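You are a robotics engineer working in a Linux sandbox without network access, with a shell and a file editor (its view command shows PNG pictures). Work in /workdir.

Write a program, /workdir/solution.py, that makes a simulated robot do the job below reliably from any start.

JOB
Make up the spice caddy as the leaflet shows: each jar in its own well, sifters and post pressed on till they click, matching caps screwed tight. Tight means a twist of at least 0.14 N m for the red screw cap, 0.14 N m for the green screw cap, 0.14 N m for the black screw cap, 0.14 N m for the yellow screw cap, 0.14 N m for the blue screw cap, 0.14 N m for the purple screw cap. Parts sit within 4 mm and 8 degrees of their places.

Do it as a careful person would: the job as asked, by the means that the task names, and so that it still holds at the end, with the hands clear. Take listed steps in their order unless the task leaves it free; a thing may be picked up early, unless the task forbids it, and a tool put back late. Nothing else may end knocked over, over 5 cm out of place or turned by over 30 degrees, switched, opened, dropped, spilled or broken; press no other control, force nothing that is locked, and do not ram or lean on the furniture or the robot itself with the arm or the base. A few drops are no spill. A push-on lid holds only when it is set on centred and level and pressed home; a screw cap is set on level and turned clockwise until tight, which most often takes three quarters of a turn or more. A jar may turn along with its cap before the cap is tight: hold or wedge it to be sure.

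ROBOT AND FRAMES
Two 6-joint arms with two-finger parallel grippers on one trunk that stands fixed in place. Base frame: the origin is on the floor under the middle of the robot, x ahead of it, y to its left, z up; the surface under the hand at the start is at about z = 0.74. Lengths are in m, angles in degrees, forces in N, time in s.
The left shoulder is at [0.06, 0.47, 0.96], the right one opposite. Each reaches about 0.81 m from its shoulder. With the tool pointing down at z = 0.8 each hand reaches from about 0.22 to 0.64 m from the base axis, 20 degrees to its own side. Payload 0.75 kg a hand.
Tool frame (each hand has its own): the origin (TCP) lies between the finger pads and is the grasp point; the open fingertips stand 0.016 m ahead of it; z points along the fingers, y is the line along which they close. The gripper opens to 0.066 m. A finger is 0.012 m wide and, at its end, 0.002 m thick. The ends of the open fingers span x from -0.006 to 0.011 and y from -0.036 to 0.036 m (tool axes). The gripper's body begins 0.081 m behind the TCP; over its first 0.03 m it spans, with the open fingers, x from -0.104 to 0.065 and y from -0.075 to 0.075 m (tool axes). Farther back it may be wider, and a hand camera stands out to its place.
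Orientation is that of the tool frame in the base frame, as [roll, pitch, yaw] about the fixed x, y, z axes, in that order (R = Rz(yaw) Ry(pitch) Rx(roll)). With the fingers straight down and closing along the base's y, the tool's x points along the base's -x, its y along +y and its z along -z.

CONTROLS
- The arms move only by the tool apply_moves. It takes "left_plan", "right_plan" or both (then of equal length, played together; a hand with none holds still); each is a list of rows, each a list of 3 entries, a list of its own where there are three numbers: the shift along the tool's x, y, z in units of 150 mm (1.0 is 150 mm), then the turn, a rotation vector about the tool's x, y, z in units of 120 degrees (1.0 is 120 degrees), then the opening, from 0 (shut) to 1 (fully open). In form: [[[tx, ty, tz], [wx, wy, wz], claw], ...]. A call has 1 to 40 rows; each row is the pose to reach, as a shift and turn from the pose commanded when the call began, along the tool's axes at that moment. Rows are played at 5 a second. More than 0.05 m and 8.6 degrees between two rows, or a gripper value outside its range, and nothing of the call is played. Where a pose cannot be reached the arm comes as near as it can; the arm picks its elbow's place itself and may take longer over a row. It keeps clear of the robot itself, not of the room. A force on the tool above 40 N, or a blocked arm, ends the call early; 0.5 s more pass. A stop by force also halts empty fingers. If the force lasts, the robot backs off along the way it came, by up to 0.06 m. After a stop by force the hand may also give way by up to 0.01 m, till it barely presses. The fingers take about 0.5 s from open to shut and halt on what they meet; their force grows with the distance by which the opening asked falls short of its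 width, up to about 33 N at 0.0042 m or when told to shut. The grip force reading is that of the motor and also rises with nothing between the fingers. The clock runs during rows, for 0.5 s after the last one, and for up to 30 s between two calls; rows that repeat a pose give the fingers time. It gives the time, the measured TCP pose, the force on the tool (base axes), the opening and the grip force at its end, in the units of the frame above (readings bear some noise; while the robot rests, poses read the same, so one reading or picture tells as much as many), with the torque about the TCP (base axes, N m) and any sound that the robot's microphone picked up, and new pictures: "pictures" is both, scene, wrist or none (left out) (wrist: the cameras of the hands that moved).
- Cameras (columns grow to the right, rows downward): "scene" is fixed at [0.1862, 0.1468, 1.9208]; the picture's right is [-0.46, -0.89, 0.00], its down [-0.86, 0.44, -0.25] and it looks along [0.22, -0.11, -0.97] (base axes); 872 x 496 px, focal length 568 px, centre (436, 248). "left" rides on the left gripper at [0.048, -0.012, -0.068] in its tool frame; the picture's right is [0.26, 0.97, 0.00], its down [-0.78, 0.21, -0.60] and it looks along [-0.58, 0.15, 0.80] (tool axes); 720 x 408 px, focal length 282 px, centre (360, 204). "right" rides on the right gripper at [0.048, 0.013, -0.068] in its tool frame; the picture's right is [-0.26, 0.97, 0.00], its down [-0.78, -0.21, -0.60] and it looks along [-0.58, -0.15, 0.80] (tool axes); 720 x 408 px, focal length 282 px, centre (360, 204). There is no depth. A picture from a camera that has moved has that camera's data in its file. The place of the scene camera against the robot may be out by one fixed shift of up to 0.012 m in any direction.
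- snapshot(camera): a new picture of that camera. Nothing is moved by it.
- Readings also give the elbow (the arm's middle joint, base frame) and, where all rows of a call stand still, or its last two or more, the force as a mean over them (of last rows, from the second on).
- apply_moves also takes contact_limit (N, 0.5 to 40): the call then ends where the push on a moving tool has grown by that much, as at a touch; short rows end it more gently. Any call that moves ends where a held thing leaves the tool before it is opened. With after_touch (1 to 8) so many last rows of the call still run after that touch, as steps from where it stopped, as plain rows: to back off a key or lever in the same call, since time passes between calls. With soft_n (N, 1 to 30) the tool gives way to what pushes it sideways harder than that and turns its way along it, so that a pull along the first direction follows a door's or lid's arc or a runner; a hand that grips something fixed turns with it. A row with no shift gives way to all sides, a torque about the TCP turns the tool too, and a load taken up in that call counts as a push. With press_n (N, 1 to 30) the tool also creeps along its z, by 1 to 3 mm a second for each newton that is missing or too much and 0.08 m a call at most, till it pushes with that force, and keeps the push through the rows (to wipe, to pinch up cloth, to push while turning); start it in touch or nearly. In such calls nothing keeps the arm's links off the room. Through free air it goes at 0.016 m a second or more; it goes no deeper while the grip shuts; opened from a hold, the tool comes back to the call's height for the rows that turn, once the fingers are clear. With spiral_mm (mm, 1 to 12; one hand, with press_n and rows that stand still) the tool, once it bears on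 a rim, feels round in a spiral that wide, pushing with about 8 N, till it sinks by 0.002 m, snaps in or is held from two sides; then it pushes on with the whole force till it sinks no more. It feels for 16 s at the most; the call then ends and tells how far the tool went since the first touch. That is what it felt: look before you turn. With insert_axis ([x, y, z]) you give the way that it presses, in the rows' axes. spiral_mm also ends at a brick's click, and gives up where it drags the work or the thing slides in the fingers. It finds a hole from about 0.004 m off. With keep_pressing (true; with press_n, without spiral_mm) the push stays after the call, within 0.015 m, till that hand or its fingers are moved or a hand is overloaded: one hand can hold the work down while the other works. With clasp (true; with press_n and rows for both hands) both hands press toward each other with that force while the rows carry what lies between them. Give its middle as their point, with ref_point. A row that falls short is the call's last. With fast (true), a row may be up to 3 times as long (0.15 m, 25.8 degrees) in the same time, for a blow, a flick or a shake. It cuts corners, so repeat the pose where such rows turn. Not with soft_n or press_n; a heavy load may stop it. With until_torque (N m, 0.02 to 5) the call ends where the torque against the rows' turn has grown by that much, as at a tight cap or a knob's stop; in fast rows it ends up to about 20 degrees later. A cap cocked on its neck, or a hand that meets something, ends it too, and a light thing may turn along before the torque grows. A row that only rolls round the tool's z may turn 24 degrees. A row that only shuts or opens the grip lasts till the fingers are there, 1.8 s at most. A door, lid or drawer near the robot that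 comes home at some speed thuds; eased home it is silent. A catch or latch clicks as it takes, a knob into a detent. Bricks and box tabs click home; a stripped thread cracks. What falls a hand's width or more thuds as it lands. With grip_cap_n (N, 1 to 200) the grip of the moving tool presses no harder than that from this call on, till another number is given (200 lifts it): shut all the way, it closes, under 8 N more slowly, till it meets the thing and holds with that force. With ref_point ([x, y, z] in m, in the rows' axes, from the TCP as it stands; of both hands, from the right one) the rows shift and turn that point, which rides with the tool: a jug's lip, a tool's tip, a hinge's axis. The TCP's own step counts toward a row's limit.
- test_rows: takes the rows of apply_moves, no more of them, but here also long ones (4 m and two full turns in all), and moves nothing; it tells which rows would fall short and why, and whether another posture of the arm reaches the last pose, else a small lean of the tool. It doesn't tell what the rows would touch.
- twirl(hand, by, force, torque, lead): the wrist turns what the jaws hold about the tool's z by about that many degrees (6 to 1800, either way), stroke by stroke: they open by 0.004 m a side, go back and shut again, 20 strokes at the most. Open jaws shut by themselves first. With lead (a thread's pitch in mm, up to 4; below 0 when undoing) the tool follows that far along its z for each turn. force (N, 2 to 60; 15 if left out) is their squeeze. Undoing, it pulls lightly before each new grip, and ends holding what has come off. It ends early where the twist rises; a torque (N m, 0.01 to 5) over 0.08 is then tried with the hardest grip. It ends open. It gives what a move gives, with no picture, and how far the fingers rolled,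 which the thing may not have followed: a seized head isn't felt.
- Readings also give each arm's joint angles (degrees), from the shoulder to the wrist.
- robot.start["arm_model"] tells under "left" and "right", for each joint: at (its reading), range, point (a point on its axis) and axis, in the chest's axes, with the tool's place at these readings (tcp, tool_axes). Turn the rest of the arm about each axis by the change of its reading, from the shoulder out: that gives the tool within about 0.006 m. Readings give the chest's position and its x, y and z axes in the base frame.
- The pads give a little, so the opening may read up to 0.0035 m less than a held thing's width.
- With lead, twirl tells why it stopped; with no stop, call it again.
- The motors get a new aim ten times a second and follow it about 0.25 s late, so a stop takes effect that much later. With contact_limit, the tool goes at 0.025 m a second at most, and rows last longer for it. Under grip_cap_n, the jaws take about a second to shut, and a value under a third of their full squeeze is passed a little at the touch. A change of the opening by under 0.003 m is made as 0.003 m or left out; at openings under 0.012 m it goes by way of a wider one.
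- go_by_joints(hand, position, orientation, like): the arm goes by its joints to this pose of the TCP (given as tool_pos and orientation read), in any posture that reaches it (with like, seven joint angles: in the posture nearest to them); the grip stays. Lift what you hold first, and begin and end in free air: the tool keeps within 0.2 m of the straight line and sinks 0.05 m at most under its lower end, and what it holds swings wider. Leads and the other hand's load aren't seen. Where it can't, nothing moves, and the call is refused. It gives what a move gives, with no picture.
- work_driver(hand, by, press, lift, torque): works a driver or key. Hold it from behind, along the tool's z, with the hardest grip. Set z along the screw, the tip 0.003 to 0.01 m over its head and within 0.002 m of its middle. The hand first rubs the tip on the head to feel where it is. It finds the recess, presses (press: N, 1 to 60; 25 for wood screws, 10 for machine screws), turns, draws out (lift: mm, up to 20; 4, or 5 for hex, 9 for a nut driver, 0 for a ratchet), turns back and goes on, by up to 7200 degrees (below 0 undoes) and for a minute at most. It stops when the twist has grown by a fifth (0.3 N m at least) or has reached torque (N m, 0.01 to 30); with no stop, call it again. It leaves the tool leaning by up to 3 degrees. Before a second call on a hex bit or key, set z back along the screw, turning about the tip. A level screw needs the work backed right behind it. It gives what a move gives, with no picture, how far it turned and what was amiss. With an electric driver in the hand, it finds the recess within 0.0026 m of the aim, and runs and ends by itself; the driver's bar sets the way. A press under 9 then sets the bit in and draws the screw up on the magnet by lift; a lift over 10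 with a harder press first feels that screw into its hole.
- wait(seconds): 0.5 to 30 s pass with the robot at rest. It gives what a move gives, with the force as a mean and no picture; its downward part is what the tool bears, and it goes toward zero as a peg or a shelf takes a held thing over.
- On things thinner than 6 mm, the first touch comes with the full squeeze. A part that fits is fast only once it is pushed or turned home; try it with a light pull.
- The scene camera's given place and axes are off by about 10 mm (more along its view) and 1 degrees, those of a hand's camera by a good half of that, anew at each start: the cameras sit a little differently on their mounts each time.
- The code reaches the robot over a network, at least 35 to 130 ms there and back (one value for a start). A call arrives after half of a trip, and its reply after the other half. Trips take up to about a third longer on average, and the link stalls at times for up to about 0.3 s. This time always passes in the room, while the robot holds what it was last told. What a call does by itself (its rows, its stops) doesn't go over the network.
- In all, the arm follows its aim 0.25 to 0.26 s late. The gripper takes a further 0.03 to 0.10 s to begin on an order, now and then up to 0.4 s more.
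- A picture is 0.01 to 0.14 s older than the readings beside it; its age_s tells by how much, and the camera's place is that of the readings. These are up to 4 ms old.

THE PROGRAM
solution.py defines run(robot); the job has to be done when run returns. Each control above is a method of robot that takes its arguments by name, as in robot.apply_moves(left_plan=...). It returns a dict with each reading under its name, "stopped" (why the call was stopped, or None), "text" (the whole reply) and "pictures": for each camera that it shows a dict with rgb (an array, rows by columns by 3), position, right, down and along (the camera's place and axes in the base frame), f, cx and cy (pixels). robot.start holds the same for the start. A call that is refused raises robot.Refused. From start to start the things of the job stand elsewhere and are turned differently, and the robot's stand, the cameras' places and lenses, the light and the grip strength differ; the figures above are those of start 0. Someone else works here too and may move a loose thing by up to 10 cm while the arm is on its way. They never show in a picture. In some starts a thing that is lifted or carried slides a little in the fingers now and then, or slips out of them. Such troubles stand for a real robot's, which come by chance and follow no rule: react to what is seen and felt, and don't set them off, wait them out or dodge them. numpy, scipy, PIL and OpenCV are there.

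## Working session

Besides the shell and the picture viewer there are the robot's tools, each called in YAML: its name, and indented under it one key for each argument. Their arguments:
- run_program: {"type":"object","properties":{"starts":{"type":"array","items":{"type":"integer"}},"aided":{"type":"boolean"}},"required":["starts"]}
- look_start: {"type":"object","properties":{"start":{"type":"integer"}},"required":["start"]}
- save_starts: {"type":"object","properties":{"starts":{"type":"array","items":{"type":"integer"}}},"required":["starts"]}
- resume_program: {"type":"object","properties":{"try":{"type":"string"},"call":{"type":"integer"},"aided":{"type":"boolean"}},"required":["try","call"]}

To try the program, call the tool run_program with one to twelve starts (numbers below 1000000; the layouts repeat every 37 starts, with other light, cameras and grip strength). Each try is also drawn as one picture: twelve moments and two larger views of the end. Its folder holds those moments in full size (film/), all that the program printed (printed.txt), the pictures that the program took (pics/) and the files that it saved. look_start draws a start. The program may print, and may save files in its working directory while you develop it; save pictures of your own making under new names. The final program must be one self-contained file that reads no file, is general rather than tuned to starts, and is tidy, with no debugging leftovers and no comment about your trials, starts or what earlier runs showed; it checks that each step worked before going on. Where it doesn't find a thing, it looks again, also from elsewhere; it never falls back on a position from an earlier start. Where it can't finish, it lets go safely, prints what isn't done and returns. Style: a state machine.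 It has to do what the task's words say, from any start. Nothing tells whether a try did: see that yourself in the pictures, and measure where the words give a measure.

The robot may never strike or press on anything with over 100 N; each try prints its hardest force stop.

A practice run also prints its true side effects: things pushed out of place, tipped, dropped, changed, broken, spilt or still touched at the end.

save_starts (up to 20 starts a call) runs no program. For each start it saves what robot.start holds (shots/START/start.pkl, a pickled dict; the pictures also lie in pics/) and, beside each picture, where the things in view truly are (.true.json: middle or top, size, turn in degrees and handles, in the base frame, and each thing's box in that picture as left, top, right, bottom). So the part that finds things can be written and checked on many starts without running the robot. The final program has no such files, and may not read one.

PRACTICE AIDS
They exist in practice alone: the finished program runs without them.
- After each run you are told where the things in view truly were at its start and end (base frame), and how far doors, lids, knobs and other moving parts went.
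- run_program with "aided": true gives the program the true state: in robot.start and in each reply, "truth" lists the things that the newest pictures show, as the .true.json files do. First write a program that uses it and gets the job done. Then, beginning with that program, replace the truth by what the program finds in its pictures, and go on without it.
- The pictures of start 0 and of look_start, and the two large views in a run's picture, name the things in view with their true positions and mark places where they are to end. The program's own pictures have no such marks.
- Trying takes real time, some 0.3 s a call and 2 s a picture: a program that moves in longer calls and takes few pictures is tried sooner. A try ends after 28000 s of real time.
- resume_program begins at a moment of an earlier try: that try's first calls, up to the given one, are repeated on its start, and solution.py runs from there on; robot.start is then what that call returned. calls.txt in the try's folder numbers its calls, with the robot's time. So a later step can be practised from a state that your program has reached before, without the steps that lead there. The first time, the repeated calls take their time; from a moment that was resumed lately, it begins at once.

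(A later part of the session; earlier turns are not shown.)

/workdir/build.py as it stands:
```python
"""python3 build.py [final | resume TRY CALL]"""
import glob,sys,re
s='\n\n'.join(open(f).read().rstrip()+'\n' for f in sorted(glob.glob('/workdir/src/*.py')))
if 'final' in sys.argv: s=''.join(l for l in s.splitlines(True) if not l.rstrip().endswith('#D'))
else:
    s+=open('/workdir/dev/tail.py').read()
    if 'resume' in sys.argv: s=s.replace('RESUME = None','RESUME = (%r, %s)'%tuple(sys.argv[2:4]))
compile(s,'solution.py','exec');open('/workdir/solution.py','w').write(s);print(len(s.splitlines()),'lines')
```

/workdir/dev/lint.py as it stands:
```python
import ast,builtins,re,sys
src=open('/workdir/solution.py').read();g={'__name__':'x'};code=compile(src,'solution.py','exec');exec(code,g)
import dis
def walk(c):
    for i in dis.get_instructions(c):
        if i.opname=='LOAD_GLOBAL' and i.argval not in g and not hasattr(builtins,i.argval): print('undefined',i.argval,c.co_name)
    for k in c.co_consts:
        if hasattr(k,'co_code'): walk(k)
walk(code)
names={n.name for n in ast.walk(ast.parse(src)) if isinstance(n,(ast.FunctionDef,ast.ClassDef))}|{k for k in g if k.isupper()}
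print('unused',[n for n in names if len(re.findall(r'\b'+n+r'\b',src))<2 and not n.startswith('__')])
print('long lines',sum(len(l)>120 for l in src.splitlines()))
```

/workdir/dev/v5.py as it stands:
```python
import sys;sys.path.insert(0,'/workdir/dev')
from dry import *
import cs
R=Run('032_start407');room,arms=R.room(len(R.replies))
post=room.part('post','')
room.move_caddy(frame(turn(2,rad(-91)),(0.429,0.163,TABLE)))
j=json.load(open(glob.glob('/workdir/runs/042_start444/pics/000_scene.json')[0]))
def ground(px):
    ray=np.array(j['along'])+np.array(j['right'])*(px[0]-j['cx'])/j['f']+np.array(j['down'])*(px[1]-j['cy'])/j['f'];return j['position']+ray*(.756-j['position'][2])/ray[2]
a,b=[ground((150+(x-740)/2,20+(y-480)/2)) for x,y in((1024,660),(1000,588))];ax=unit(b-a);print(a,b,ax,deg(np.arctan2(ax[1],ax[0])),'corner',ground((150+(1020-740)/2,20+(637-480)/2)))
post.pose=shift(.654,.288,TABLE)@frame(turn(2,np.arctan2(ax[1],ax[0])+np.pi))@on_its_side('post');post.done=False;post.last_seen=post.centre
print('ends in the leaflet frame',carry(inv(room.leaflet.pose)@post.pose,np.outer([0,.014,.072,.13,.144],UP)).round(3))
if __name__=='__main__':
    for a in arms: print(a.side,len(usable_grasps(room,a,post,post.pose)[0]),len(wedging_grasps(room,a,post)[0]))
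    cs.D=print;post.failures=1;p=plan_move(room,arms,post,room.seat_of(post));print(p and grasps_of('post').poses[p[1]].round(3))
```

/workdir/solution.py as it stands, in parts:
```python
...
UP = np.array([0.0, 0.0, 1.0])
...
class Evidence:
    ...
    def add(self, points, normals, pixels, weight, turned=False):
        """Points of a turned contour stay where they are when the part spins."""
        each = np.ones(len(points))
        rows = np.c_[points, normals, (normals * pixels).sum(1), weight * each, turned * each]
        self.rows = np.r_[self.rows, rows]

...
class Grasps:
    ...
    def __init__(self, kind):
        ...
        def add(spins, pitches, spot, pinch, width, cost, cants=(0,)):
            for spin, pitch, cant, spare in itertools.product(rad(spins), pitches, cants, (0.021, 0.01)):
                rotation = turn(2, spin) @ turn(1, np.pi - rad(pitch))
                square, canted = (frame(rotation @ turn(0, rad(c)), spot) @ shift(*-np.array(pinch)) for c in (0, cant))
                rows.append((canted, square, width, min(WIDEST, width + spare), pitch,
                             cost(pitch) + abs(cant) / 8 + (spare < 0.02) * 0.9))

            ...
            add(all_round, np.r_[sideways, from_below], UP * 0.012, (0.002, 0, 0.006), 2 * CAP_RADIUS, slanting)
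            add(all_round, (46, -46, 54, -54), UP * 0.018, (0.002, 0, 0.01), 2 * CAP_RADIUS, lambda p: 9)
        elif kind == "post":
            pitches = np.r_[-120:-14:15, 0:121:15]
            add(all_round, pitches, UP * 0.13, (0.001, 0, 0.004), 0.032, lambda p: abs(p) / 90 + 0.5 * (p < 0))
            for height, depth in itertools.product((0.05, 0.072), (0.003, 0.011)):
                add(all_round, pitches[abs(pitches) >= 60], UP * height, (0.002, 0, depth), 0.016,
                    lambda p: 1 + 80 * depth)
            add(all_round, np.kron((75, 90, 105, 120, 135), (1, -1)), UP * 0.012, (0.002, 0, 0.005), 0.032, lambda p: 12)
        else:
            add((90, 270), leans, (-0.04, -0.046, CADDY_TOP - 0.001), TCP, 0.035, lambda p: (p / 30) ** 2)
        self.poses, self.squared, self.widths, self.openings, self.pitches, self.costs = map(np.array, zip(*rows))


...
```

```bash
cd /workdir; for d in runs/044_*; do echo == $d; awk '/STATE plan/{f=1} f' $d/log.txt | grep -v "STATE \(choose\|plan\|recover\)" | cut -c1-170 | head -48; done
```

```text
== runs/044_start313
87 178 plans post [(18.3, 'left', -90, False)]
87 178 STATE approach post left
91 211  update post p0.0/0.0 o0.95/114 w2 [0.4861 0.3221 0.7654] t89.3 #0 moved [-0.2 -0.3 -1.7]
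92 212 STATE take post left
98 218   creep 31.0/1.1 12.0/1.3 4.7/1.0 1.7/1.8 0.6/1.6 0.2/1.0 [-0. -1.  1.]
99 219  grip 0.0294
100 220 STATE deliver post left
101 221  hold post p0.0/0.0 o0.80/25 w1 [0.4875 0.321  0.7904] t90.8 #2 slid [-0.1 -1.5  0.4  1.2  0.  -0.9] 0.0294
104 229  hold post p0.0/0.0 o0.83/25 w1 [0.4552 0.3412 0.7903] t90.0 #3 slid [-0.  -0.3  0.   0.1  0.  -0.2] 0.0294
104 229 STATE set_down post left
107 232   creep 7.5/2.2 2.3/0.7 0.2/0.9 [-3.  1.  3.]
112 237  update post p0.0/0.0 o0.89/42 w1 [0.4559 0.3371 0.7659] t89.4 #5 moved [-1.1 -2.4 -1. ]
112 237 plans post [(6.6, 'left', -60, False)]
112 237 STATE approach post left
116 245  update post p0.0/0.0 o0.89/122 w2 [0.4565 0.3367 0.7657] t89.8 #6 moved [ 0.6 -0.3  0.3]
117 246 STATE take post left
122 250   creep 28.7/1.1 11.1/0.9 4.4/1.1 1.0/0.0 -0.4/0.8 [-3.  1.  2.]
123 251  grip 0.0163
124 253 STATE deliver post left
125 253  hold post p0.0/0.0 o0.80/31 w1 [0.4596 0.3369 0.7911] t90.9 #7 slid [ 0.1 -0.5 -0.   0.4 -0.1 -0. ] 0.0163
127 260  hold post p0.0/0.0 o0.72/30 w1 [0.4412 0.3799 0.8464] t0.6 #9 slid [ 0.1  0.5  0.1 -1.5 -0.   1.2] 0.0163
127 260 STATE set_down post left
131 263   creep 12.8/2.7 4.4/1.4 1.6/1.5 -0.1/1.7 [ 2. -0.  2.]
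136 268  update post p0.0/0.0 o0.87/71 w1 [0.4388 0.3806 0.8205] t0.7 #11 moved [ 0.8  0.3 -1.7]
137 272 END real 234 cpu 45 rss 240
== runs/044_start319
83 174 plans post [(19.7, 'left', -90, False)]
83 174 STATE approach post left
88 214  update post p0.0/0.0 o0.90/123 w2 [0.5885 0.2193 0.7541] t89.9 #0 moved [-0.2 -0.4 -2.3]
89 215 STATE take post left
96 222   creep 31.7/0.6 14.2/1.4 9.5/2.1 5.4/1.2 3.7/1.8 1.1/0.9 0.0/0.5 [-2.  0.  1.]
97 223  grip 0.0292
98 224 STATE deliver post left
99 225  hold post p0.0/0.0 o0.83/29 w1 [0.5862 0.22   0.7754] t91.7 #2 slid [-0.1 -0.9  0.1  0.1  0.  -1.4] 0.0289
102 234  hold post p0.0/0.0 o0.85/29 w1 [0.4006 0.3578 0.7914] t90.1 #4 slid [ 0.  -0.  -0.1  0.1 -0.  -0.1] 0.0289
102 234 STATE set_down post left
106 237   creep 11.5/1.3 5.5/1.0 2.6/0.8 0.2/0.9 [-1. -0.  2.]
111 242  update post p0.0/0.0 o0.90/47 w1 [0.4018 0.3573 0.7651] t89.3 #5 moved [-1.3 -1.9 -2. ]
111 242 plans post [(6.7, 'left', -60, False)]
111 242 STATE approach post left
115 250  update post p0.0/0.0 o0.81/217 w2 [0.4015 0.3574 0.7651] t89.9 #6 moved [-0.2  0.2  0.8]
116 251 STATE take post left
121 256   creep 28.6/0.5 11.5/0.9 5.1/0.3 2.1/0.4 0.6/0.4 [-2.  1.  3.]
122 257  grip 0.0162
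123 258 STATE deliver post left
124 259  hold post p0.0/0.0 o0.78/36 w1 [0.4047 0.3567 0.7921] t90.8 #8 slid [ 0.3 -0.4  0.1 -1.1 -0.1  0.7] 0.0162
126 265  hold post p0.0/0.0 o0.85/36 w1 [0.4052 0.4003 0.8454] t0.7 #9 slid [ 0.1 -0.2  0.   0.1 -0.1 -0. ] 0.0162
126 265 STATE set_down post left
129 268   creep 7.0/2.2 2.6/2.5 -0.6/1.3 [-3.  2.  3.]
134 273  update post p0.0/0.0 o0.91/76 w1 [0.4038 0.4013 0.8205] t0.5 #11 moved [-0.1  1.2 -1.8]
135 276 END real 235 cpu 47 rss 215
== runs/044_start322
110 255 plans post []
110 255 plans mustard jar [(3.3, 'left', 0, False)]
110 255 STATE approach mustard jar left
114 266  update mustard jar p0.6/1.0 o0.79/66 w2 [0.5568 0.4695 0.8011] t0.7 err[ 9 -5 -1] tt0 #0 moved [ 1.7  0.  -0.9]
115 267 STATE take mustard jar left
120 273   creep 42.6/1.0 21.4/1.1 8.2/0.2 2.4/1.0 -1.6/0.9 [ 1. -0.  2.]
121 274  grip 0.0428
122 276 STATE deliver mustard jar left
123 276  hold mustard jar p0.9/1.0 o0.88/35 w1 [0.5552 0.4689 0.8241] t1.2 err[ 7 -5  0] tt0 #2 slid [ 0.4  0.6  0.3 -1.   0.4 -4.1] 0.0428
125 284  hold mustard jar p0.9/1.0 o0.88/35 w1 [0.3993 0.3217 0.8315] t0.6 err[ 7 -4 -1] tt1 #4 slid [ 0.1  0.2  0.1 -0.  -0.  -0. ] 0.0428
125 284 STATE set_down mustard jar left
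129 287   creep 12.4/0.8 5.5/1.0 2.0/0.2 0.6/0.5 [ 0. -0. -0.]
134 292  update mustard jar p0.0/0.0 o0.62/19 w1 [0.3983 0.3202 0.8031] t0.3 err[ 5 -5  1] tt0 #5 moved [-0.2  0.9  1.1]
134 292 plans post [(18.4, 'left', -75, False)]
134 292 STATE approach post left
134 292 route margin 0.0004 True 0 [0.021 0.025] [[0.39, 0.32, 0.89], [0.62, 0.49, 0.82]]
138 300  update post p0.0/0.0 o0.95/121 w2 [0.6193 0.497  0.7655] t89.7 #6 moved [-0.2 -1.2 -1. ]
139 301 STATE take post left
145 307   creep 26.1/1.6 11.5/2.4 5.9/0.9 4.6/1.6 2.7/1.0 -0.5/0.6 [-6. -0.  2.]
146 308  grip 0.0292
147 309 STATE deliver post left
148 310  hold post p0.0/0.0 o0.86/32 w1 [0.6205 0.497  0.7877] t91.5 #8 slid [-0.2 -1.1 -0.6  1.   0.1 -2. ] 0.0292
150 315  hold post p0.0/0.0 o0.86/32 w1 [0.5758 0.4595 0.7906] t89.9 #9 slid [-0.   0.  -0.1  0.1  0.  -0.1] 0.0292
150 315 STATE set_down post left
155 319   creep 13.0/0.7 7.8/0.7 4.2/0.5 1.2/0.6 0.9/0.5 [-6.  0.  3.]
160 324  update post p0.0/0.0 o0.91/52 w1 [0.5806 0.4617 0.7656] t89.5 #11 moved [ 2.1  2.2 -1.2]
160 324 plans post [(6.2, 'left', -60, False)]
160 324 STATE approach post left
164 330  update post p0.0/0.0 o0.82/231 w2 [0.5801 0.4621 0.7665] t90.0 #12 moved [-0.4  0.5  1.6]
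165 331 STATE take post left
173 339   creep 27.6/1.9 14.3/0.9 5.5/0.9 3.3/2.4 3.5/1.9 1.7/0.6 0.7/1.3 0.4/0.5 [-5. -0.  3.]
174 340  grip 0.0156
175 341 STATE deliver post left
176 342  hold post p0.0/0.0 o0.75/27 w1 [0.5836 0.4608 0.7927] t91.3 #14 slid [-0.2 -0.3  0.1 -0.9  0.2  0.8] 0.0156
176 342 route margin 0.0014 True 1 [0.022 0.024] [[0.58, 0.46, 0.8], [0.54, 0.48, 0.85]]
178 349  hold post p0.0/0.0 o0.70/28 w1 [0.5398 0.4828 0.8484] t1.7 #15 slid [-0.1  0.1  0.  -0.1  0.1  0.3] 0.0156
178 349 STATE set_down post left
181 352   creep 15.0/3.2 6.7/2.0 0.5/1.2 [-10.   4.   1.]
186 358  update post p0.0/0.0 o0.90/96 w1 [0.5402 0.4832 0.8207] t0.5 #20 moved [ 1.3  1.8 -1.6]
187 361 END real 304 cpu 57 rss 261
== runs/044_start323
86 170 plans post []
86 170 TROUBLE post there is no way to take the post 
88 196 plans post []
93 209  update post p0.0/0.0 o0.69/232 w2 [0.7043 0.5299 0.7545] t89.2 #0 moved [ 0.7 -0.3 -2.8]
93 209 TROUBLE post there is no way to take the post 
95 211 plans post []
95 211 TROUBLE post there is no way to take the post 
97 213 plans post []
97 213 TROUBLE post there is no way to take the post 
100 218 END real 174 cpu 37 rss 218
```

```bash
cd /workdir; python3 - <<'E'
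from dev.ed import *
sub('f','''            add(all_round, np.kron((75, 90, 105, 120, 135), (1, -1)), UP * 0.012, (0.002, 0, 0.005), 0.032, lambda p: 12)
''','''            add(all_round, np.r_[sideways, 135, -135], UP * 0.012, (0.002, 0, 0.005), 0.031, lambda p: 12)
''')
E
python3 build.py final && python3 dev/lint.py; diff src_final_042.py solution.py; grep -c "one-off\|_S\[" solution.py; cp solution.py src_final_045.py; timeout 200 python3 dev/v5.py | tail -7
```

```text
2543 lines
unused []
long lines 0
1513a1514
>             add(all_round, np.r_[sideways, 135, -135], UP * 0.012, (0.002, 0, 0.005), 0.031, lambda p: 12)
0
right 0 0
left 10 27
plans post [(20.7, 'left', -120, False)]
[[ 0.5    0.    -0.866  0.003]
 [ 0.     1.     0.     0.   ]
 [ 0.866  0.     0.5    0.008]
 [ 0.     0.     0.     1.   ]]
```

run_program:
  starts: [448,449,450,451,452,453,454,455,456,457,458,459]

```text
start 448: the program ran to its end; ended at 2255 s after 1621 calls; force stops 0; side effects: none; picture: runs/045_start448/film.png
truly, at the start (base frame, m): spice caddy middle [0.549, 0.044, 0.769], turned -93.0 degrees; square paprika jar middle [0.639, 0.229, 0.792], turned -17.0 degrees; square thyme jar middle [0.487, 0.591, 0.762], turned -63.0 degrees; square pepper jar middle [0.649, 0.485, 0.802], turned -86.0 degrees; square mustard jar middle [0.573, 0.44, 0.802], turned -80.0 degrees; square salt jar middle [0.382, 0.302, 0.802], turned -22.0 degrees; square onion jar middle [0.507, 0.225, 0.792], turned 41.0 degrees; sifter middle [0.356, 0.084, 0.746], turned -95.0 degrees; red screw cap middle [0.549, -0.312, 0.763], turned 112.0 degrees; sifter middle [0.466, -0.147, 0.746], turned -150.0 degrees; green screw cap middle [0.394, -0.084, 0.753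], turned -31.0 degrees; sifter middle [0.486, -0.217, 0.756], turned -126.0 degrees; black screw cap middle [0.446, -0.46, 0.753], turned -156.0 degrees; sifter middle [0.667, -0.411, 0.753], turned 158.0 degrees; yellow screw cap middle [0.544, -0.391, 0.763], turned -86.0 degrees; sifter middle [0.388, -0.363, 0.756], turned -16.0 degrees
truly, at the end (base frame, m): spice caddy middle [0.403, 0.13, 0.769], turned -90.0 degrees; square paprika jar middle [0.357, 0.209, 0.802], turned -3.0 degrees; square thyme jar middle [0.357, 0.129, 0.802], turned -3.0 degrees; square pepper jar middle [0.358, 0.049, 0.802], turned 177.0 degrees; square mustard jar middle [0.449, 0.21, 0.802], turned 177.0 degrees; square salt jar middle [0.449, 0.13, 0.802], turned -92.0 degrees; square onion jar middle [0.45, 0.05, 0.802], turned -2.0 degrees; red screw cap middle [0.357, 0.209, 0.847], turned -32.0 degrees; green screw cap middle [0.357, 0.129, 0.847], turned 168.0 degrees; black screw cap middle [0.358, 0.049, 0.847], turned 118.0 degrees; yellow screw cap middle [0.449, 0.21, 0.847], turned 117.0 degrees; blue screw cap middle [0.449, 0.13, 0.847], turned -36.0 degrees; purple screw cap middle [0.45, 0.05, 0.847], turned 165.0 degrees; carrying post middle [0.403, 0.13, 0.847], turned 8.0 degrees; tea light middle [0.45, -0.617, 0.748], turned -90.0 degrees; bamboo board middle [0.497, -0.317, 0.745], turned -86.0 degrees
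Setback with the pepper jar: the pepper jar is not where it was
Setback with the paprika sifter: there is no way to take the paprika sifter
Setback with the onion cap: the arm fell short
Setback with the pepper cap: the fingers did not get round the pepper cap
The spice caddy is made up.

start 449: the program ran to its end; ended at 2181 s after 1569 calls; force stops 0; side effects: none; picture: runs/045_start449/film.png
truly, at the start (base frame, m): spice caddy middle [0.542, 0.045, 0.769], turned -90.0 degrees; square paprika jar middle [0.438, 0.291, 0.802], turned -22.0 degrees; square thyme jar middle [0.713, 0.392, 0.792], turned 101.0 degrees; square pepper jar middle [0.399, 0.49, 0.802], turned -176.0 degrees; square mustard jar middle [0.54, 0.431, 0.802], turned -86.0 degrees; square salt jar middle [0.397, 0.368, 0.802], turned 71.0 degrees; square onion jar middle [0.556, 0.572, 0.762], turned 179.0 degrees; sifter middle [0.398, -0.073, 0.746], turned 172.0 degrees; red screw cap middle [0.717, -0.374, 0.753], turned 43.0 degrees; sifter middle [0.345, -0.411, 0.752], turned -82.0 degrees; green screw cap middle [0.625, -0.26, 0.763], turned -78.0 degrees; sifter middle [0.405, -0.145, 0.746], turned 83.0 degrees; black screw cap middle [0.628, -0.369, 0.763], turned -90.0 degrees; sifter middle [0.413, -0.369, 0.756], turned -166.0 degrees; yellow screw cap middle [0.546, -0.369, 0.763], turned -90.0 degrees; sifter middle [0.571, -0.476, 0.746], turned -77.0 degrees
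truly, at the end (base frame, m): spice caddy middle [0.403, 0.127, 0.769], turned -90.0 degrees; square paprika jar middle [0.357, 0.207, 0.802], turned -3.0 degrees; square thyme jar middle [0.357, 0.127, 0.802], turned 88.0 degrees; square pepper jar middle [0.357, 0.047, 0.802], turned -93.0 degrees; square mustard jar middle [0.449, 0.207, 0.802], turned -93.0 degrees; square salt jar middle [0.449, 0.127, 0.802], turned 177.0 degrees; square onion jar middle [0.449, 0.047, 0.802], turned 88.0 degrees; red screw cap middle [0.357, 0.207, 0.847], turned 87.0 degrees; green screw cap middle [0.357, 0.127, 0.847], turned -152.0 degrees; black screw cap middle [0.357, 0.047, 0.847], turned 129.0 degrees; yellow screw cap middle [0.449, 0.207, 0.847], turned -138.0 degrees; blue screw cap middle [0.449, 0.127, 0.847], turned -41.0 degrees; purple screw cap middle [0.449, 0.047, 0.847], turned -17.0 degrees; carrying post middle [0.403, 0.127, 0.847], turned -174.0 degrees; slate board middle [0.483, 0.386, 0.745], turned -93.0 degrees; tea light middle [0.45, -0.617, 0.748], turned -90.0 degrees
Setback with the post: the fingers did not get round the post
Setback with the salt jar: the salt jar is not to be seen in the hand
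Setback with the salt jar: the salt jar is not to be seen in the hand
Setback with the salt jar: the salt jar is not to be seen in the hand
The spice caddy is made up.

start 450: the program ran to its end; ended at 2021 s after 1421 calls; force stops 0; side effects: none; picture: runs/045_start450/film.png
truly, at the start (base frame, m): spice caddy middle [0.519, 0.075, 0.769], turned -85.0 degrees; square paprika jar middle [0.489, 0.395, 0.802], turned -40.0 degrees; square thyme jar middle [0.351, 0.225, 0.792], turned -147.0 degrees; square pepper jar middle [0.483, 0.27, 0.792], turned -156.0 degrees; square mustard jar middle [0.519, 0.5, 0.802], turned -95.0 degrees; square salt jar middle [0.433, 0.618, 0.792], turned -156.0 degrees; square onion jar middle [0.611, 0.508, 0.802], turned 107.0 degrees; sifter middle [0.542, -0.1, 0.746], turned -47.0 degrees; red screw cap middle [0.663, -0.268, 0.753], turned 31.0 degrees; sifter middle [0.369, -0.085, 0.746], turned 116.0 degrees; green screw cap middle [0.416, -0.213, 0.763], turned -26.0 degrees; sifter middle [0.316, -0.245, 0.756], turned -122.0 degrees; black screw cap middle [0.551, -0.401, 0.753], turned -17.0 degrees; sifter middle [0.559, -0.187, 0.756], turned -179.0 degrees; yellow screw cap middle [0.496, -0.319, 0.763], turned -90.0 degrees; sifter middle [0.315, -0.003, 0.746], turned -1.0 degrees
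truly, at the end (base frame, m): spice caddy middle [0.429, 0.162, 0.769], turned -87.0 degrees; square paprika jar middle [0.379, 0.239, 0.802], turned -90.0 degrees; square thyme jar middle [0.383, 0.159, 0.802], turned -180.0 degrees; square pepper jar middle [0.388, 0.08, 0.802], turned -179.0 degrees; square mustard jar middle [0.47, 0.244, 0.802], turned -180.0 degrees; square salt jar middle [0.475, 0.165, 0.802], turned 90.0 degrees; square onion jar middle [0.479, 0.085, 0.802], turned 1.0 degrees; red screw cap middle [0.379, 0.239, 0.847], turned -60.0 degrees; green screw cap middle [0.383, 0.159, 0.847], turned -165.0 degrees; black screw cap middle [0.388, 0.08, 0.847], turned -165.0 degrees; yellow screw cap middle [0.47, 0.244, 0.847], turned -180.0 degrees; blue screw cap middle [0.475, 0.165, 0.847], turned -59.0 degrees; purple screw cap middle [0.479, 0.085, 0.847], turned -167.0 degrees; carrying post middle [0.429, 0.162, 0.847], turned -111.0 degrees; slate board middle [0.455, 0.465, 0.745], turned -102.0 degrees; tea light middle [0.4, -0.567, 0.748], turned -90.0 degrees
The spice caddy is made up.

start 451: the program ran to its end; ended at 3591 s after 1993 calls; force stops 1, the hardest at 58 N; side effects: none; picture: runs/045_start451/film.png
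truly, at the start (base frame, m): spice caddy middle [0.555, 0.042, 0.769], turned -90.0 degrees; square paprika jar middle [0.53, 0.214, 0.792], turned 171.0 degrees; square thyme jar middle [0.519, 0.281, 0.802], turned -1.0 degrees; square pepper jar middle [0.708, 0.437, 0.792], turned -132.0 degrees; square mustard jar middle [0.554, 0.431, 0.802], turned -84.0 degrees; square salt jar middle [0.381, 0.409, 0.802], turned 24.0 degrees; square onion jar middle [0.427, 0.197, 0.762], turned -85.0 degrees; sifter middle [0.641, -0.353, 0.756], turned -67.0 degrees; red screw cap middle [0.634, -0.141, 0.753], turned 132.0 degrees; sifter middle [0.592, -0.489, 0.746], turned -85.0 degrees; green screw cap middle [0.498, -0.442, 0.753], turned 80.0 degrees; sifter middle [0.446, -0.207, 0.756], turned 0.0 degrees; black screw cap middle [0.716, -0.314, 0.753], turned -143.0 degrees; sifter middle [0.346, -0.124, 0.746], turned 127.0 degrees; yellow screw cap middle [0.546, -0.369, 0.763], turned -90.0 degrees; sifter middle [0.357, -0.009, 0.746], turned -65.0 degrees
truly, at the end (base frame, m): spice caddy middle [0.4, 0.142, 0.769], turned -89.0 degrees; square paprika jar middle [0.352, 0.221, 0.802], turned 89.0 degrees; square thyme jar middle [0.355, 0.141, 0.802], turned 91.0 degrees; square pepper jar middle [0.357, 0.061, 0.802], turned -89.0 degrees; square mustard jar middle [0.444, 0.223, 0.802], turned 179.0 degrees; square salt jar middle [0.445, 0.143, 0.802], turned -89.0 degrees; square onion jar middle [0.39, 0.411, 0.772], turned -167.0 degrees; red screw cap middle [0.352, 0.221, 0.847], turned 89.0 degrees; green screw cap middle [0.355, 0.141, 0.847], turned -74.0 degrees; black screw cap middle [0.357, 0.061, 0.847], turned -150.0 degrees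; yellow screw cap middle [0.444, 0.223, 0.847], turned 164.0 degrees; blue screw cap middle [0.445, 0.143, 0.847], turned 0.0 degrees; purple screw cap middle [0.38, 0.455, 0.773], turned 13.0 degrees; carrying post middle [0.4, 0.142, 0.847], turned -39.0 degrees; slate board middle [0.495, 0.453, 0.745], turned -83.0 degrees; tea light middle [0.45, -0.617, 0.748], turned -90.0 degrees
Setback with the onion cap: the onion cap is not to be seen on its jar
Setback with the onion cap: the onion sifter is not where it was
Setback with the onion cap: the onion cap is nowhere to be seen
Setback with the onion cap: the onion sifter is not where it was
Setback with the onion cap: stopped in row 11 (left hand): the force on the tool passed its limit at 58 N (the readings are from after the stop)
Setback with the post: the fingers did not get round the post
Not done: the onion cap (stopped in row 11 (left hand): the force on the tool passed its limit at 58 N (the readings are from after the stop); the commanded pose is now the measured one)

start 452: the program ran to its end; ended at 2113 s after 1574 calls; force stops 0; side effects: none; picture: runs/045_start452/film.png
truly, at the start (base frame, m): spice caddy middle [0.505, 0.092, 0.769], turned -90.0 degrees; square paprika jar middle [0.484, 0.625, 0.762], turned -108.0 degrees; square thyme jar middle [0.556, 0.274, 0.792], turned -22.0 degrees; square pepper jar middle [0.482, 0.264, 0.792], turned -176.0 degrees; square mustard jar middle [0.491, 0.483, 0.802], turned -84.0 degrees; square salt jar middle [0.395, 0.263, 0.792], turned -146.0 degrees; square onion jar middle [0.494, 0.379, 0.802], turned 152.0 degrees; sifter middle [0.464, -0.318, 0.756], turned 82.0 degrees; red screw cap middle [0.585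, -0.191, 0.763], turned -28.0 degrees; sifter middle [0.363, -0.148, 0.756], turned 122.0 degrees; green screw cap middle [0.461, -0.133, 0.763], turned 109.0 degrees; sifter middle [0.319, -0.031, 0.746], turned -103.0 degrees; black screw cap middle [0.373, -0.355, 0.763], turned 0.0 degrees; sifter middle [0.549, -0.075, 0.746], turned -7.0 degrees; yellow screw cap middle [0.525, -0.316, 0.763], turned -86.0 degrees; sifter middle [0.35, -0.269, 0.756], turned -135.0 degrees
truly, at the end (base frame, m): spice caddy middle [0.438, 0.173, 0.769], turned -91.0 degrees; square paprika jar middle [0.394, 0.254, 0.802], turned -94.0 degrees; square thyme jar middle [0.392, 0.174, 0.802], turned -94.0 degrees; square pepper jar middle [0.391, 0.093, 0.802], turned 87.0 degrees; square mustard jar middle [0.486, 0.252, 0.802], turned 176.0 degrees; square salt jar middle [0.484, 0.172, 0.802], turned -94.0 degrees; square onion jar middle [0.483, 0.092, 0.802], turned 86.0 degrees; red screw cap middle [0.394, 0.254, 0.847], turned -156.0 degrees; green screw cap middle [0.392, 0.174, 0.847], turned -34.0 degrees; black screw cap middle [0.391, 0.093, 0.847], turned 58.0 degrees; yellow screw cap middle [0.486, 0.252, 0.847], turned 158.0 degrees; blue screw cap middle [0.484, 0.172, 0.847], turned -94.0 degrees; purple screw cap middle [0.483, 0.092, 0.847], turned -61.0 degrees; carrying post middle [0.438, 0.173, 0.847], turned -39.0 degrees; slate board middle [0.435, 0.436, 0.745], turned -91.0 degrees; tea light middle [0.4, -0.567, 0.748], turned -90.0 degrees
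The spice caddy is made up.

start 453: the program ran to its end; ended at 2157 s after 1533 calls; force stops 0; side effects: none; picture: runs/045_start453/film.png
truly, at the start (base frame, m): spice caddy middle [0.505, 0.092, 0.769], turned -90.0 degrees; square paprika jar middle [0.483, 0.364, 0.802], turned -166.0 degrees; square thyme jar middle [0.645, 0.24, 0.762], turned 15.0 degrees; square pepper jar middle [0.422, 0.49, 0.802], turned 176.0 degrees; square mustard jar middle [0.516, 0.488, 0.802], turned -86.0 degrees; square salt jar middle [0.41, 0.267, 0.792], turned 112.0 degrees; square onion jar middle [0.551, 0.64, 0.762], turned 145.0 degrees; sifter middle [0.364, -0.174, 0.756], turned 59.0 degrees; red screw cap middle [0.568, -0.284, 0.763], turned 25.0 degrees; sifter middle [0.303, 0.098, 0.746], turned -88.0 degrees; green screw cap middle [0.507, -0.082, 0.753], turned 126.0 degrees; sifter middle [0.548, -0.445, 0.746], turned 162.0 degrees; black screw cap middle [0.658, -0.248, 0.753], turned -55.0 degrees; sifter middle [0.306, -0.016, 0.746], turned -44.0 degrees; yellow screw cap middle [0.496, -0.319, 0.763], turned -90.0 degrees; sifter middle [0.627, -0.164, 0.753], turned -135.0 degrees
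truly, at the end (base frame, m): spice caddy middle [0.434, 0.173, 0.769], turned -91.0 degrees; square paprika jar middle [0.389, 0.253, 0.802], turned 177.0 degrees; square thyme jar middle [0.388, 0.174, 0.802], turned 86.0 degrees; square pepper jar middle [0.387, 0.094, 0.802], turned 87.0 degrees; square mustard jar middle [0.481, 0.252, 0.802], turned 176.0 degrees; square salt jar middle [0.48, 0.172, 0.802], turned 177.0 degrees; square onion jar middle [0.478, 0.092, 0.802], turned 87.0 degrees; red screw cap middle [0.389, 0.253, 0.847], turned -79.0 degrees; green screw cap middle [0.388, 0.174, 0.847], turned -4.0 degrees; black screw cap middle [0.387, 0.094, 0.847], turned 161.0 degrees; yellow screw cap middle [0.481, 0.252, 0.847], turned 162.0 degrees; blue screw cap middle [0.48, 0.172, 0.847], turned 147.0 degrees; purple screw cap middle [0.478, 0.092, 0.847], turned 131.0 degrees; carrying post middle [0.434, 0.173, 0.847], turned -57.0 degrees; slate board middle [0.458, 0.443, 0.745], turned -93.0 degrees; tea light middle [0.4, -0.567, 0.748], turned -90.0 degrees
Setback with the post: the fingers did not get round the post
The spice caddy is made up.

start 454: the program ran to its end; ended at 2409 s after 1572 calls; force stops 0; side effects: none; picture: runs/045_start454/film.png
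truly, at the start (base frame, m): spice caddy middle [0.493, 0.135, 0.769], turned -90.0 degrees; square paprika jar middle [0.476, 0.694, 0.762], turned 56.0 degrees; square thyme jar middle [0.552, 0.467, 0.802], turned 157.0 degrees; square pepper jar middle [0.606, 0.318, 0.762], turned -84.0 degrees; square mustard jar middle [0.514, 0.545, 0.802], turned -77.0 degrees; square salt jar middle [0.336, 0.306, 0.792], turned -73.0 degrees; square onion jar middle [0.384, 0.462, 0.802], turned 62.0 degrees; sifter middle [0.309, 0.205, 0.746], turned 140.0 degrees; red screw cap middle [0.508, -0.149, 0.763], turned 116.0 degrees; sifter middle [0.573, -0.259, 0.756], turned -101.0 degrees; green screw cap middle [0.46, -0.052, 0.753], turned 12.0 degrees; sifter middle [0.296, 0.074, 0.746], turned -93.0 degrees; black screw cap middle [0.575, -0.353, 0.753], turned 147.0 degrees; sifter middle [0.365, -0.392, 0.746], turned 112.0 degrees; yellow screw cap middle [0.496, -0.269, 0.763], turned -90.0 degrees; sifter middle [0.464, -0.347, 0.746], turned -76.0 degrees
truly, at the end (base frame, m): spice caddy middle [0.442, 0.179, 0.769], turned -91.0 degrees; square paprika jar middle [0.397, 0.26, 0.802], turned 87.0 degrees; square thyme jar middle [0.396, 0.18, 0.802], turned 176.0 degrees; square pepper jar middle [0.395, 0.1, 0.802], turned 177.0 degrees; square mustard jar middle [0.489, 0.258, 0.802], turned -94.0 degrees; square salt jar middle [0.488, 0.179, 0.802], turned -4.0 degrees; square onion jar middle [0.487, 0.099, 0.802], turned -3.0 degrees; red screw cap middle [0.397, 0.26, 0.847], turned 44.0 degrees; green screw cap middle [0.396, 0.18, 0.847], turned -153.0 degrees; black screw cap middle [0.395, 0.1, 0.847], turned 41.0 degrees; yellow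 screw cap middle [0.489, 0.258, 0.847], turned -153.0 degrees; blue screw cap middle [0.488, 0.179, 0.847], turned -4.0 degrees; purple screw cap middle [0.487, 0.099, 0.847], turned 103.0 degrees; carrying post middle [0.442, 0.179, 0.847], turned 38.0 degrees; tea light middle [0.4, -0.517, 0.748], turned -90.0 degrees; gravy crock middle [0.335, -0.612, 0.768], turned -90.0 degrees
The spice caddy is made up.

start 455: the program ran to its end; ended at 1969 s after 1417 calls; force stops 0; side effects: none; picture: runs/045_start455/film.png
truly, at the start (base frame, m): spice caddy middle [0.501, 0.099, 0.769], turned -86.0 degrees; square paprika jar middle [0.413, 0.525, 0.802], turned -131.0 degrees; square thyme jar middle [0.522, 0.419, 0.802], turned -107.0 degrees; square pepper jar middle [0.323, 0.147, 0.792], turned 126.0 degrees; square mustard jar middle [0.502, 0.484, 0.802], turned -80.0 degrees; square salt jar middle [0.464, 0.269, 0.792], turned 88.0 degrees; square onion jar middle [0.343, 0.276, 0.796], turned -34.0 degrees; sifter middle [0.304, -0.215, 0.756], turned -83.0 degrees; red screw cap middle [0.619, -0.216, 0.763], turned -70.0 degrees; sifter middle [0.403, -0.171, 0.756], turned -31.0 degrees; green screw cap middle [0.614, -0.092, 0.753], turned 122.0 degrees; sifter middle [0.307, -0.281, 0.756], turned -64.0 degrees; black screw cap middle [0.572, -0.351, 0.763], turned 2.0 degrees; sifter middle [0.323, -0.091, 0.746], turned -42.0 degrees; yellow screw cap middle [0.496, -0.319, 0.763], turned -90.0 degrees; sifter middle [0.398, -0.45, 0.746], turned -85.0 degrees
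truly, at the end (base frame, m): spice caddy middle [0.399, 0.126, 0.769], turned -86.0 degrees; square paprika jar middle [0.349, 0.203, 0.802], turned 91.0 degrees; square thyme jar middle [0.354, 0.123, 0.802], turned -179.0 degrees; square pepper jar middle [0.358, 0.043, 0.802], turned 91.0 degrees; square mustard jar middle [0.44, 0.209, 0.802], turned -89.0 degrees; square salt jar middle [0.445, 0.129, 0.802], turned 91.0 degrees; square onion jar middle [0.45, 0.049, 0.802], turned -179.0 degrees; red screw cap middle [0.349, 0.203, 0.847], turned -179.0 degrees; green screw cap middle [0.354, 0.123, 0.847], turned -179.0 degrees; black screw cap middle [0.358, 0.043, 0.847], turned -134.0 degrees; yellow screw cap middle [0.44, 0.209, 0.847], turned 163.0 degrees; blue screw cap middle [0.445, 0.129, 0.847], turned 60.0 degrees; purple screw cap middle [0.45, 0.049, 0.847], turned 167.0 degrees; carrying post middle [0.399, 0.126, 0.847], turned -58.0 degrees; tea light middle [0.4, -0.567, 0.748], turned -90.0 degrees; slate board middle [0.449, 0.433, 0.745], turned -87.0 degrees
The spice caddy is made up.

start 456: the program ran to its end; ended at 2024 s after 1487 calls; force stops 0; side effects: none; picture: runs/045_start456/film.png
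truly, at the start (base frame, m): spice caddy middle [0.535, 0.039, 0.769], turned -94.0 degrees; square paprika jar middle [0.42, 0.257, 0.792], turned 117.0 degrees; square thyme jar middle [0.353, 0.471, 0.802], turned 57.0 degrees; square pepper jar middle [0.328, 0.304, 0.802], turned -47.0 degrees; square mustard jar middle [0.533, 0.436, 0.802], turned -91.0 degrees; square salt jar middle [0.536, 0.209, 0.779], turned -100.0 degrees; square onion jar middle [0.305, 0.131, 0.792], turned -171.0 degrees; sifter middle [0.416, -0.213, 0.756], turned 60.0 degrees; red screw cap middle [0.393, -0.451, 0.753], turned -147.0 degrees; sifter middle [0.302, 0.042, 0.746], turned 154.0 degrees; green screw cap middle [0.367, -0.307, 0.763], turned -171.0 degrees; sifter middle [0.367, -0.026, 0.746], turned -88.0 degrees; black screw cap middle [0.614, -0.406, 0.76], turned -14.0 degrees; sifter middle [0.722, -0.267, 0.746], turned 147.0 degrees; yellow screw cap middle [0.496, -0.369, 0.763], turned -90.0 degrees; sifter middle [0.578, -0.297, 0.756], turned -62.0 degrees
truly, at the end (base frame, m): spice caddy middle [0.4, 0.129, 0.769], turned -94.0 degrees; square paprika jar middle [0.36, 0.212, 0.802], turned 174.0 degrees; square thyme jar middle [0.354, 0.132, 0.802], turned -6.0 degrees; square pepper jar middle [0.348, 0.052, 0.802], turned -97.0 degrees; square mustard jar middle [0.451, 0.205, 0.802], turned 173.0 degrees; square salt jar middle [0.446, 0.126, 0.802], turned -97.0 degrees; square onion jar middle [0.44, 0.046, 0.802], turned -96.0 degrees; red screw cap middle [0.36, 0.212, 0.847], turned 114.0 degrees; green screw cap middle [0.354, 0.132, 0.847], turned 56.0 degrees; black screw cap middle [0.348, 0.052, 0.847], turned -127.0 degrees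; yellow screw cap middle [0.451, 0.205, 0.847], turned 157.0 degrees; blue screw cap middle [0.446, 0.126, 0.847], turned 66.0 degrees; purple screw cap middle [0.44, 0.046, 0.847], turned -142.0 degrees; carrying post middle [0.4, 0.129, 0.847], turned -85.0 degrees; slate board middle [0.472, 0.397, 0.745], turned -98.0 degrees; tea light middle [0.4, -0.617, 0.748], turned -90.0 degrees
The spice caddy is made up.

start 457: the program ran to its end; ended at 2281 s after 1567 calls; force stops 0; side effects: none; picture: runs/045_start457/film.png
truly, at the start (base frame, m): spice caddy middle [0.544, 0.047, 0.769], turned -91.0 degrees; square paprika jar middle [0.387, 0.224, 0.792], turned -83.0 degrees; square thyme jar middle [0.389, 0.157, 0.792], turned 176.0 degrees; square pepper jar middle [0.354, 0.433, 0.802], turned 8.0 degrees; square mustard jar middle [0.552, 0.423, 0.802], turned -80.0 degrees; square salt jar middle [0.585, 0.275, 0.802], turned -17.0 degrees; square onion jar middle [0.762, 0.344, 0.769], turned -87.0 degrees; sifter middle [0.381, -0.047, 0.746], turned 92.0 degrees; red screw cap middle [0.677, -0.234, 0.761], turned 52.0 degrees; sifter middle [0.514, -0.187, 0.756], turned 103.0 degrees; green screw cap middle [0.366, -0.149, 0.753], turned 101.0 degrees; sifter middle [0.57, -0.5, 0.746], turned 92.0 degrees; black screw cap middle [0.648, -0.443, 0.753], turned 138.0 degrees; sifter middle [0.428, -0.169, 0.753], turned -89.0 degrees; yellow screw cap middle [0.546, -0.369, 0.763], turned -90.0 degrees; sifter middle [0.457, -0.493, 0.746], turned 174.0 degrees
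truly, at the end (base frame, m): spice caddy middle [0.394, 0.119, 0.769], turned -90.0 degrees; square paprika jar middle [0.348, 0.198, 0.802], turned 178.0 degrees; square thyme jar middle [0.348, 0.118, 0.802], turned -92.0 degrees; square pepper jar middle [0.349, 0.038, 0.802], turned -92.0 degrees; square mustard jar middle [0.44, 0.199, 0.802], turned 178.0 degrees; square salt jar middle [0.44, 0.119, 0.802], turned -2.0 degrees; square onion jar middle [0.441, 0.039, 0.802], turned -92.0 degrees; red screw cap middle [0.348, 0.198, 0.847], turned 28.0 degrees; green screw cap middle [0.348, 0.118, 0.847], turned -107.0 degrees; black screw cap middle [0.349, 0.038, 0.847], turned 58.0 degrees; yellow screw cap middle [0.44, 0.199, 0.847], turned -81.0 degrees; blue screw cap middle [0.44, 0.119, 0.847], turned -167.0 degrees; purple screw cap middle [0.441, 0.039, 0.847], turned 178.0 degrees; carrying post middle [0.394, 0.119, 0.847], turned 23.0 degrees; slate board middle [0.5, 0.372, 0.745], turned -87.0 degrees; tea light middle [0.45, -0.617, 0.748], turned -90.0 degrees
Setback with the onion jar: the onion jar is not where it was
Setback with the paprika cap: the paprika cap is not where it was
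The spice caddy is made up.

start 458: the program ran to its end; ended at 2181 s after 1469 calls; force stops 0; side effects: none; picture: runs/045_start458/film.png
truly, at the start (base frame, m): spice caddy middle [0.52, 0.098, 0.769], turned -93.0 degrees; square paprika jar middle [0.725, 0.315, 0.762], turned 162.0 degrees; square thyme jar middle [0.347, 0.357, 0.802], turned -11.0 degrees; square pepper jar middle [0.522, 0.382, 0.802], turned 125.0 degrees; square mustard jar middle [0.533, 0.479, 0.802], turned -84.0 degrees; square salt jar middle [0.535, 0.262, 0.78], turned 1.0 degrees; square onion jar middle [0.325, 0.231, 0.792], turned -23.0 degrees; sifter middle [0.488, -0.25, 0.756], turned 21.0 degrees; red screw cap middle [0.586, -0.289, 0.763], turned 164.0 degrees; sifter middle [0.568, -0.412, 0.746], turned -108.0 degrees; green screw cap middle [0.659, -0.35, 0.753], turned -131.0 degrees; sifter middle [0.315, -0.297, 0.756], turned -84.0 degrees; black screw cap middle [0.571, -0.088, 0.753], turned -19.0 degrees; sifter middle [0.301, -0.017, 0.746], turned -23.0 degrees; yellow screw cap middle [0.496, -0.319, 0.763], turned -90.0 degrees; sifter middle [0.423, -0.282, 0.756], turned 101.0 degrees
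truly, at the end (base frame, m): spice caddy middle [0.446, 0.168, 0.769], turned -94.0 degrees; square paprika jar middle [0.405, 0.251, 0.802], turned -97.0 degrees; square thyme jar middle [0.4, 0.171, 0.802], turned -97.0 degrees; square pepper jar middle [0.394, 0.092, 0.802], turned 83.0 degrees; square mustard jar middle [0.497, 0.245, 0.802], turned 173.0 degrees; square salt jar middle [0.492, 0.165, 0.802], turned -97.0 degrees; square onion jar middle [0.486, 0.085, 0.802], turned -6.0 degrees; red screw cap middle [0.405, 0.251, 0.847], turned 52.0 degrees; green screw cap middle [0.4, 0.171, 0.847], turned 127.0 degrees; black screw cap middle [0.394, 0.092, 0.847], turned 173.0 degrees; yellow screw cap middle [0.497, 0.245, 0.847], turned 157.0 degrees; blue screw cap middle [0.492, 0.165, 0.847], turned 68.0 degrees; purple screw cap middle [0.486, 0.085, 0.847], turned 22.0 degrees; carrying post middle [0.446, 0.168, 0.847], turned 0.0 degrees; tea light middle [0.4, -0.567, 0.748], turned -90.0 degrees; slate board middle [0.478, 0.432, 0.745], turned -91.0 degrees
The spice caddy is made up.

start 459: the program ran to its end; ended at 2231 s after 1637 calls; force stops 0; side effects: none; picture: runs/045_start459/film.png
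truly, at the start (base frame, m): spice caddy middle [0.556, 0.045, 0.769], turned -90.0 degrees; square paprika jar middle [0.659, 0.217, 0.792], turned -171.0 degrees; square thyme jar middle [0.586, 0.339, 0.802], turned -77.0 degrees; square pepper jar middle [0.356, 0.203, 0.792], turned 128.0 degrees; square mustard jar middle [0.553, 0.454, 0.802], turned -85.0 degrees; square salt jar middle [0.345, 0.356, 0.802], turned 53.0 degrees; square onion jar middle [0.456, 0.593, 0.762], turned 65.0 degrees; sifter middle [0.358, -0.288, 0.756], turned -12.0 degrees; red screw cap middle [0.665, -0.285, 0.763], turned -35.0 degrees; sifter middle [0.571, -0.169, 0.753], turned -178.0 degrees; green screw cap middle [0.455, -0.253, 0.763], turned 23.0 degrees; sifter middle [0.366, -0.074, 0.746], turned -135.0 degrees; black screw cap middle [0.412, -0.363, 0.763], turned 9.0 degrees; sifter middle [0.396, -0.145, 0.746], turned -122.0 degrees; yellow screw cap middle [0.546, -0.369, 0.763], turned -90.0 degrees; sifter middle [0.393, -0.456, 0.746], turned -161.0 degrees
truly, at the end (base frame, m): spice caddy middle [0.424, 0.14, 0.769], turned -92.0 degrees; square paprika jar middle [0.381, 0.222, 0.802], turned 85.0 degrees; square thyme jar middle [0.378, 0.142, 0.802], turned 175.0 degrees; square pepper jar middle [0.375, 0.062, 0.802], turned 85.0 degrees; square mustard jar middle [0.473, 0.218, 0.802], turned 175.0 degrees; square salt jar middle [0.47, 0.138, 0.802], turned 85.0 degrees; square onion jar middle [0.467, 0.058, 0.802], turned 175.0 degrees; red screw cap middle [0.381, 0.222, 0.847], turned -114.0 degrees; green screw cap middle [0.378, 0.142, 0.847], turned -126.0 degrees; black screw cap middle [0.375, 0.062, 0.847], turned 175.0 degrees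; yellow screw cap middle [0.473, 0.218, 0.847], turned 146.0 degrees; blue screw cap middle [0.47, 0.138, 0.847], turned -134.0 degrees; purple screw cap middle [0.467, 0.058, 0.847], turned 9.0 degrees; carrying post middle [0.424, 0.14, 0.847], turned -65.0 degrees; slate board middle [0.497, 0.408, 0.745], turned -92.0 degrees; tea light middle [0.45, -0.617, 0.748], turned -90.0 degrees
Setback with the mustard jar: the mustard jar is not where it was
Setback with the onion jar: the fingers did not get round the onion jar
Setback with the mustard cap: the mustard cap is not down on its jar
The spice caddy is made up.
```

```bash
cd /workdir && cmp solution.py src_final_045.py && echo same && wc -l solution.py && ls runs | tail -15 && cat runs/045_start451/printed.txt | tail -40
```

```text
same
2543 solution.py
044_start319
044_start322
044_start323
045_start448
045_start449
045_start450
045_start451
045_start452
045_start453
045_start454
045_start455
045_start456
045_start457
045_start458
045_start459
Setback with the onion cap: the onion cap is not to be seen on its jar
Setback with the onion cap: the onion sifter is not where it was
Setback with the onion cap: the onion cap is nowhere to be seen
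Setback with the onion cap: the onion sifter is not where it was
Setback with the onion cap: stopped in row 11 (left hand): the force on the tool passed its limit at 58 N (the readings are from after the stop)
Setback with the post: the fingers did not get round the post
Not done: the onion cap (stopped in row 11 (left hand): the force on the tool passed its limit at 58 N (the readings are from after the stop); the commanded pose is now the measured one)
```

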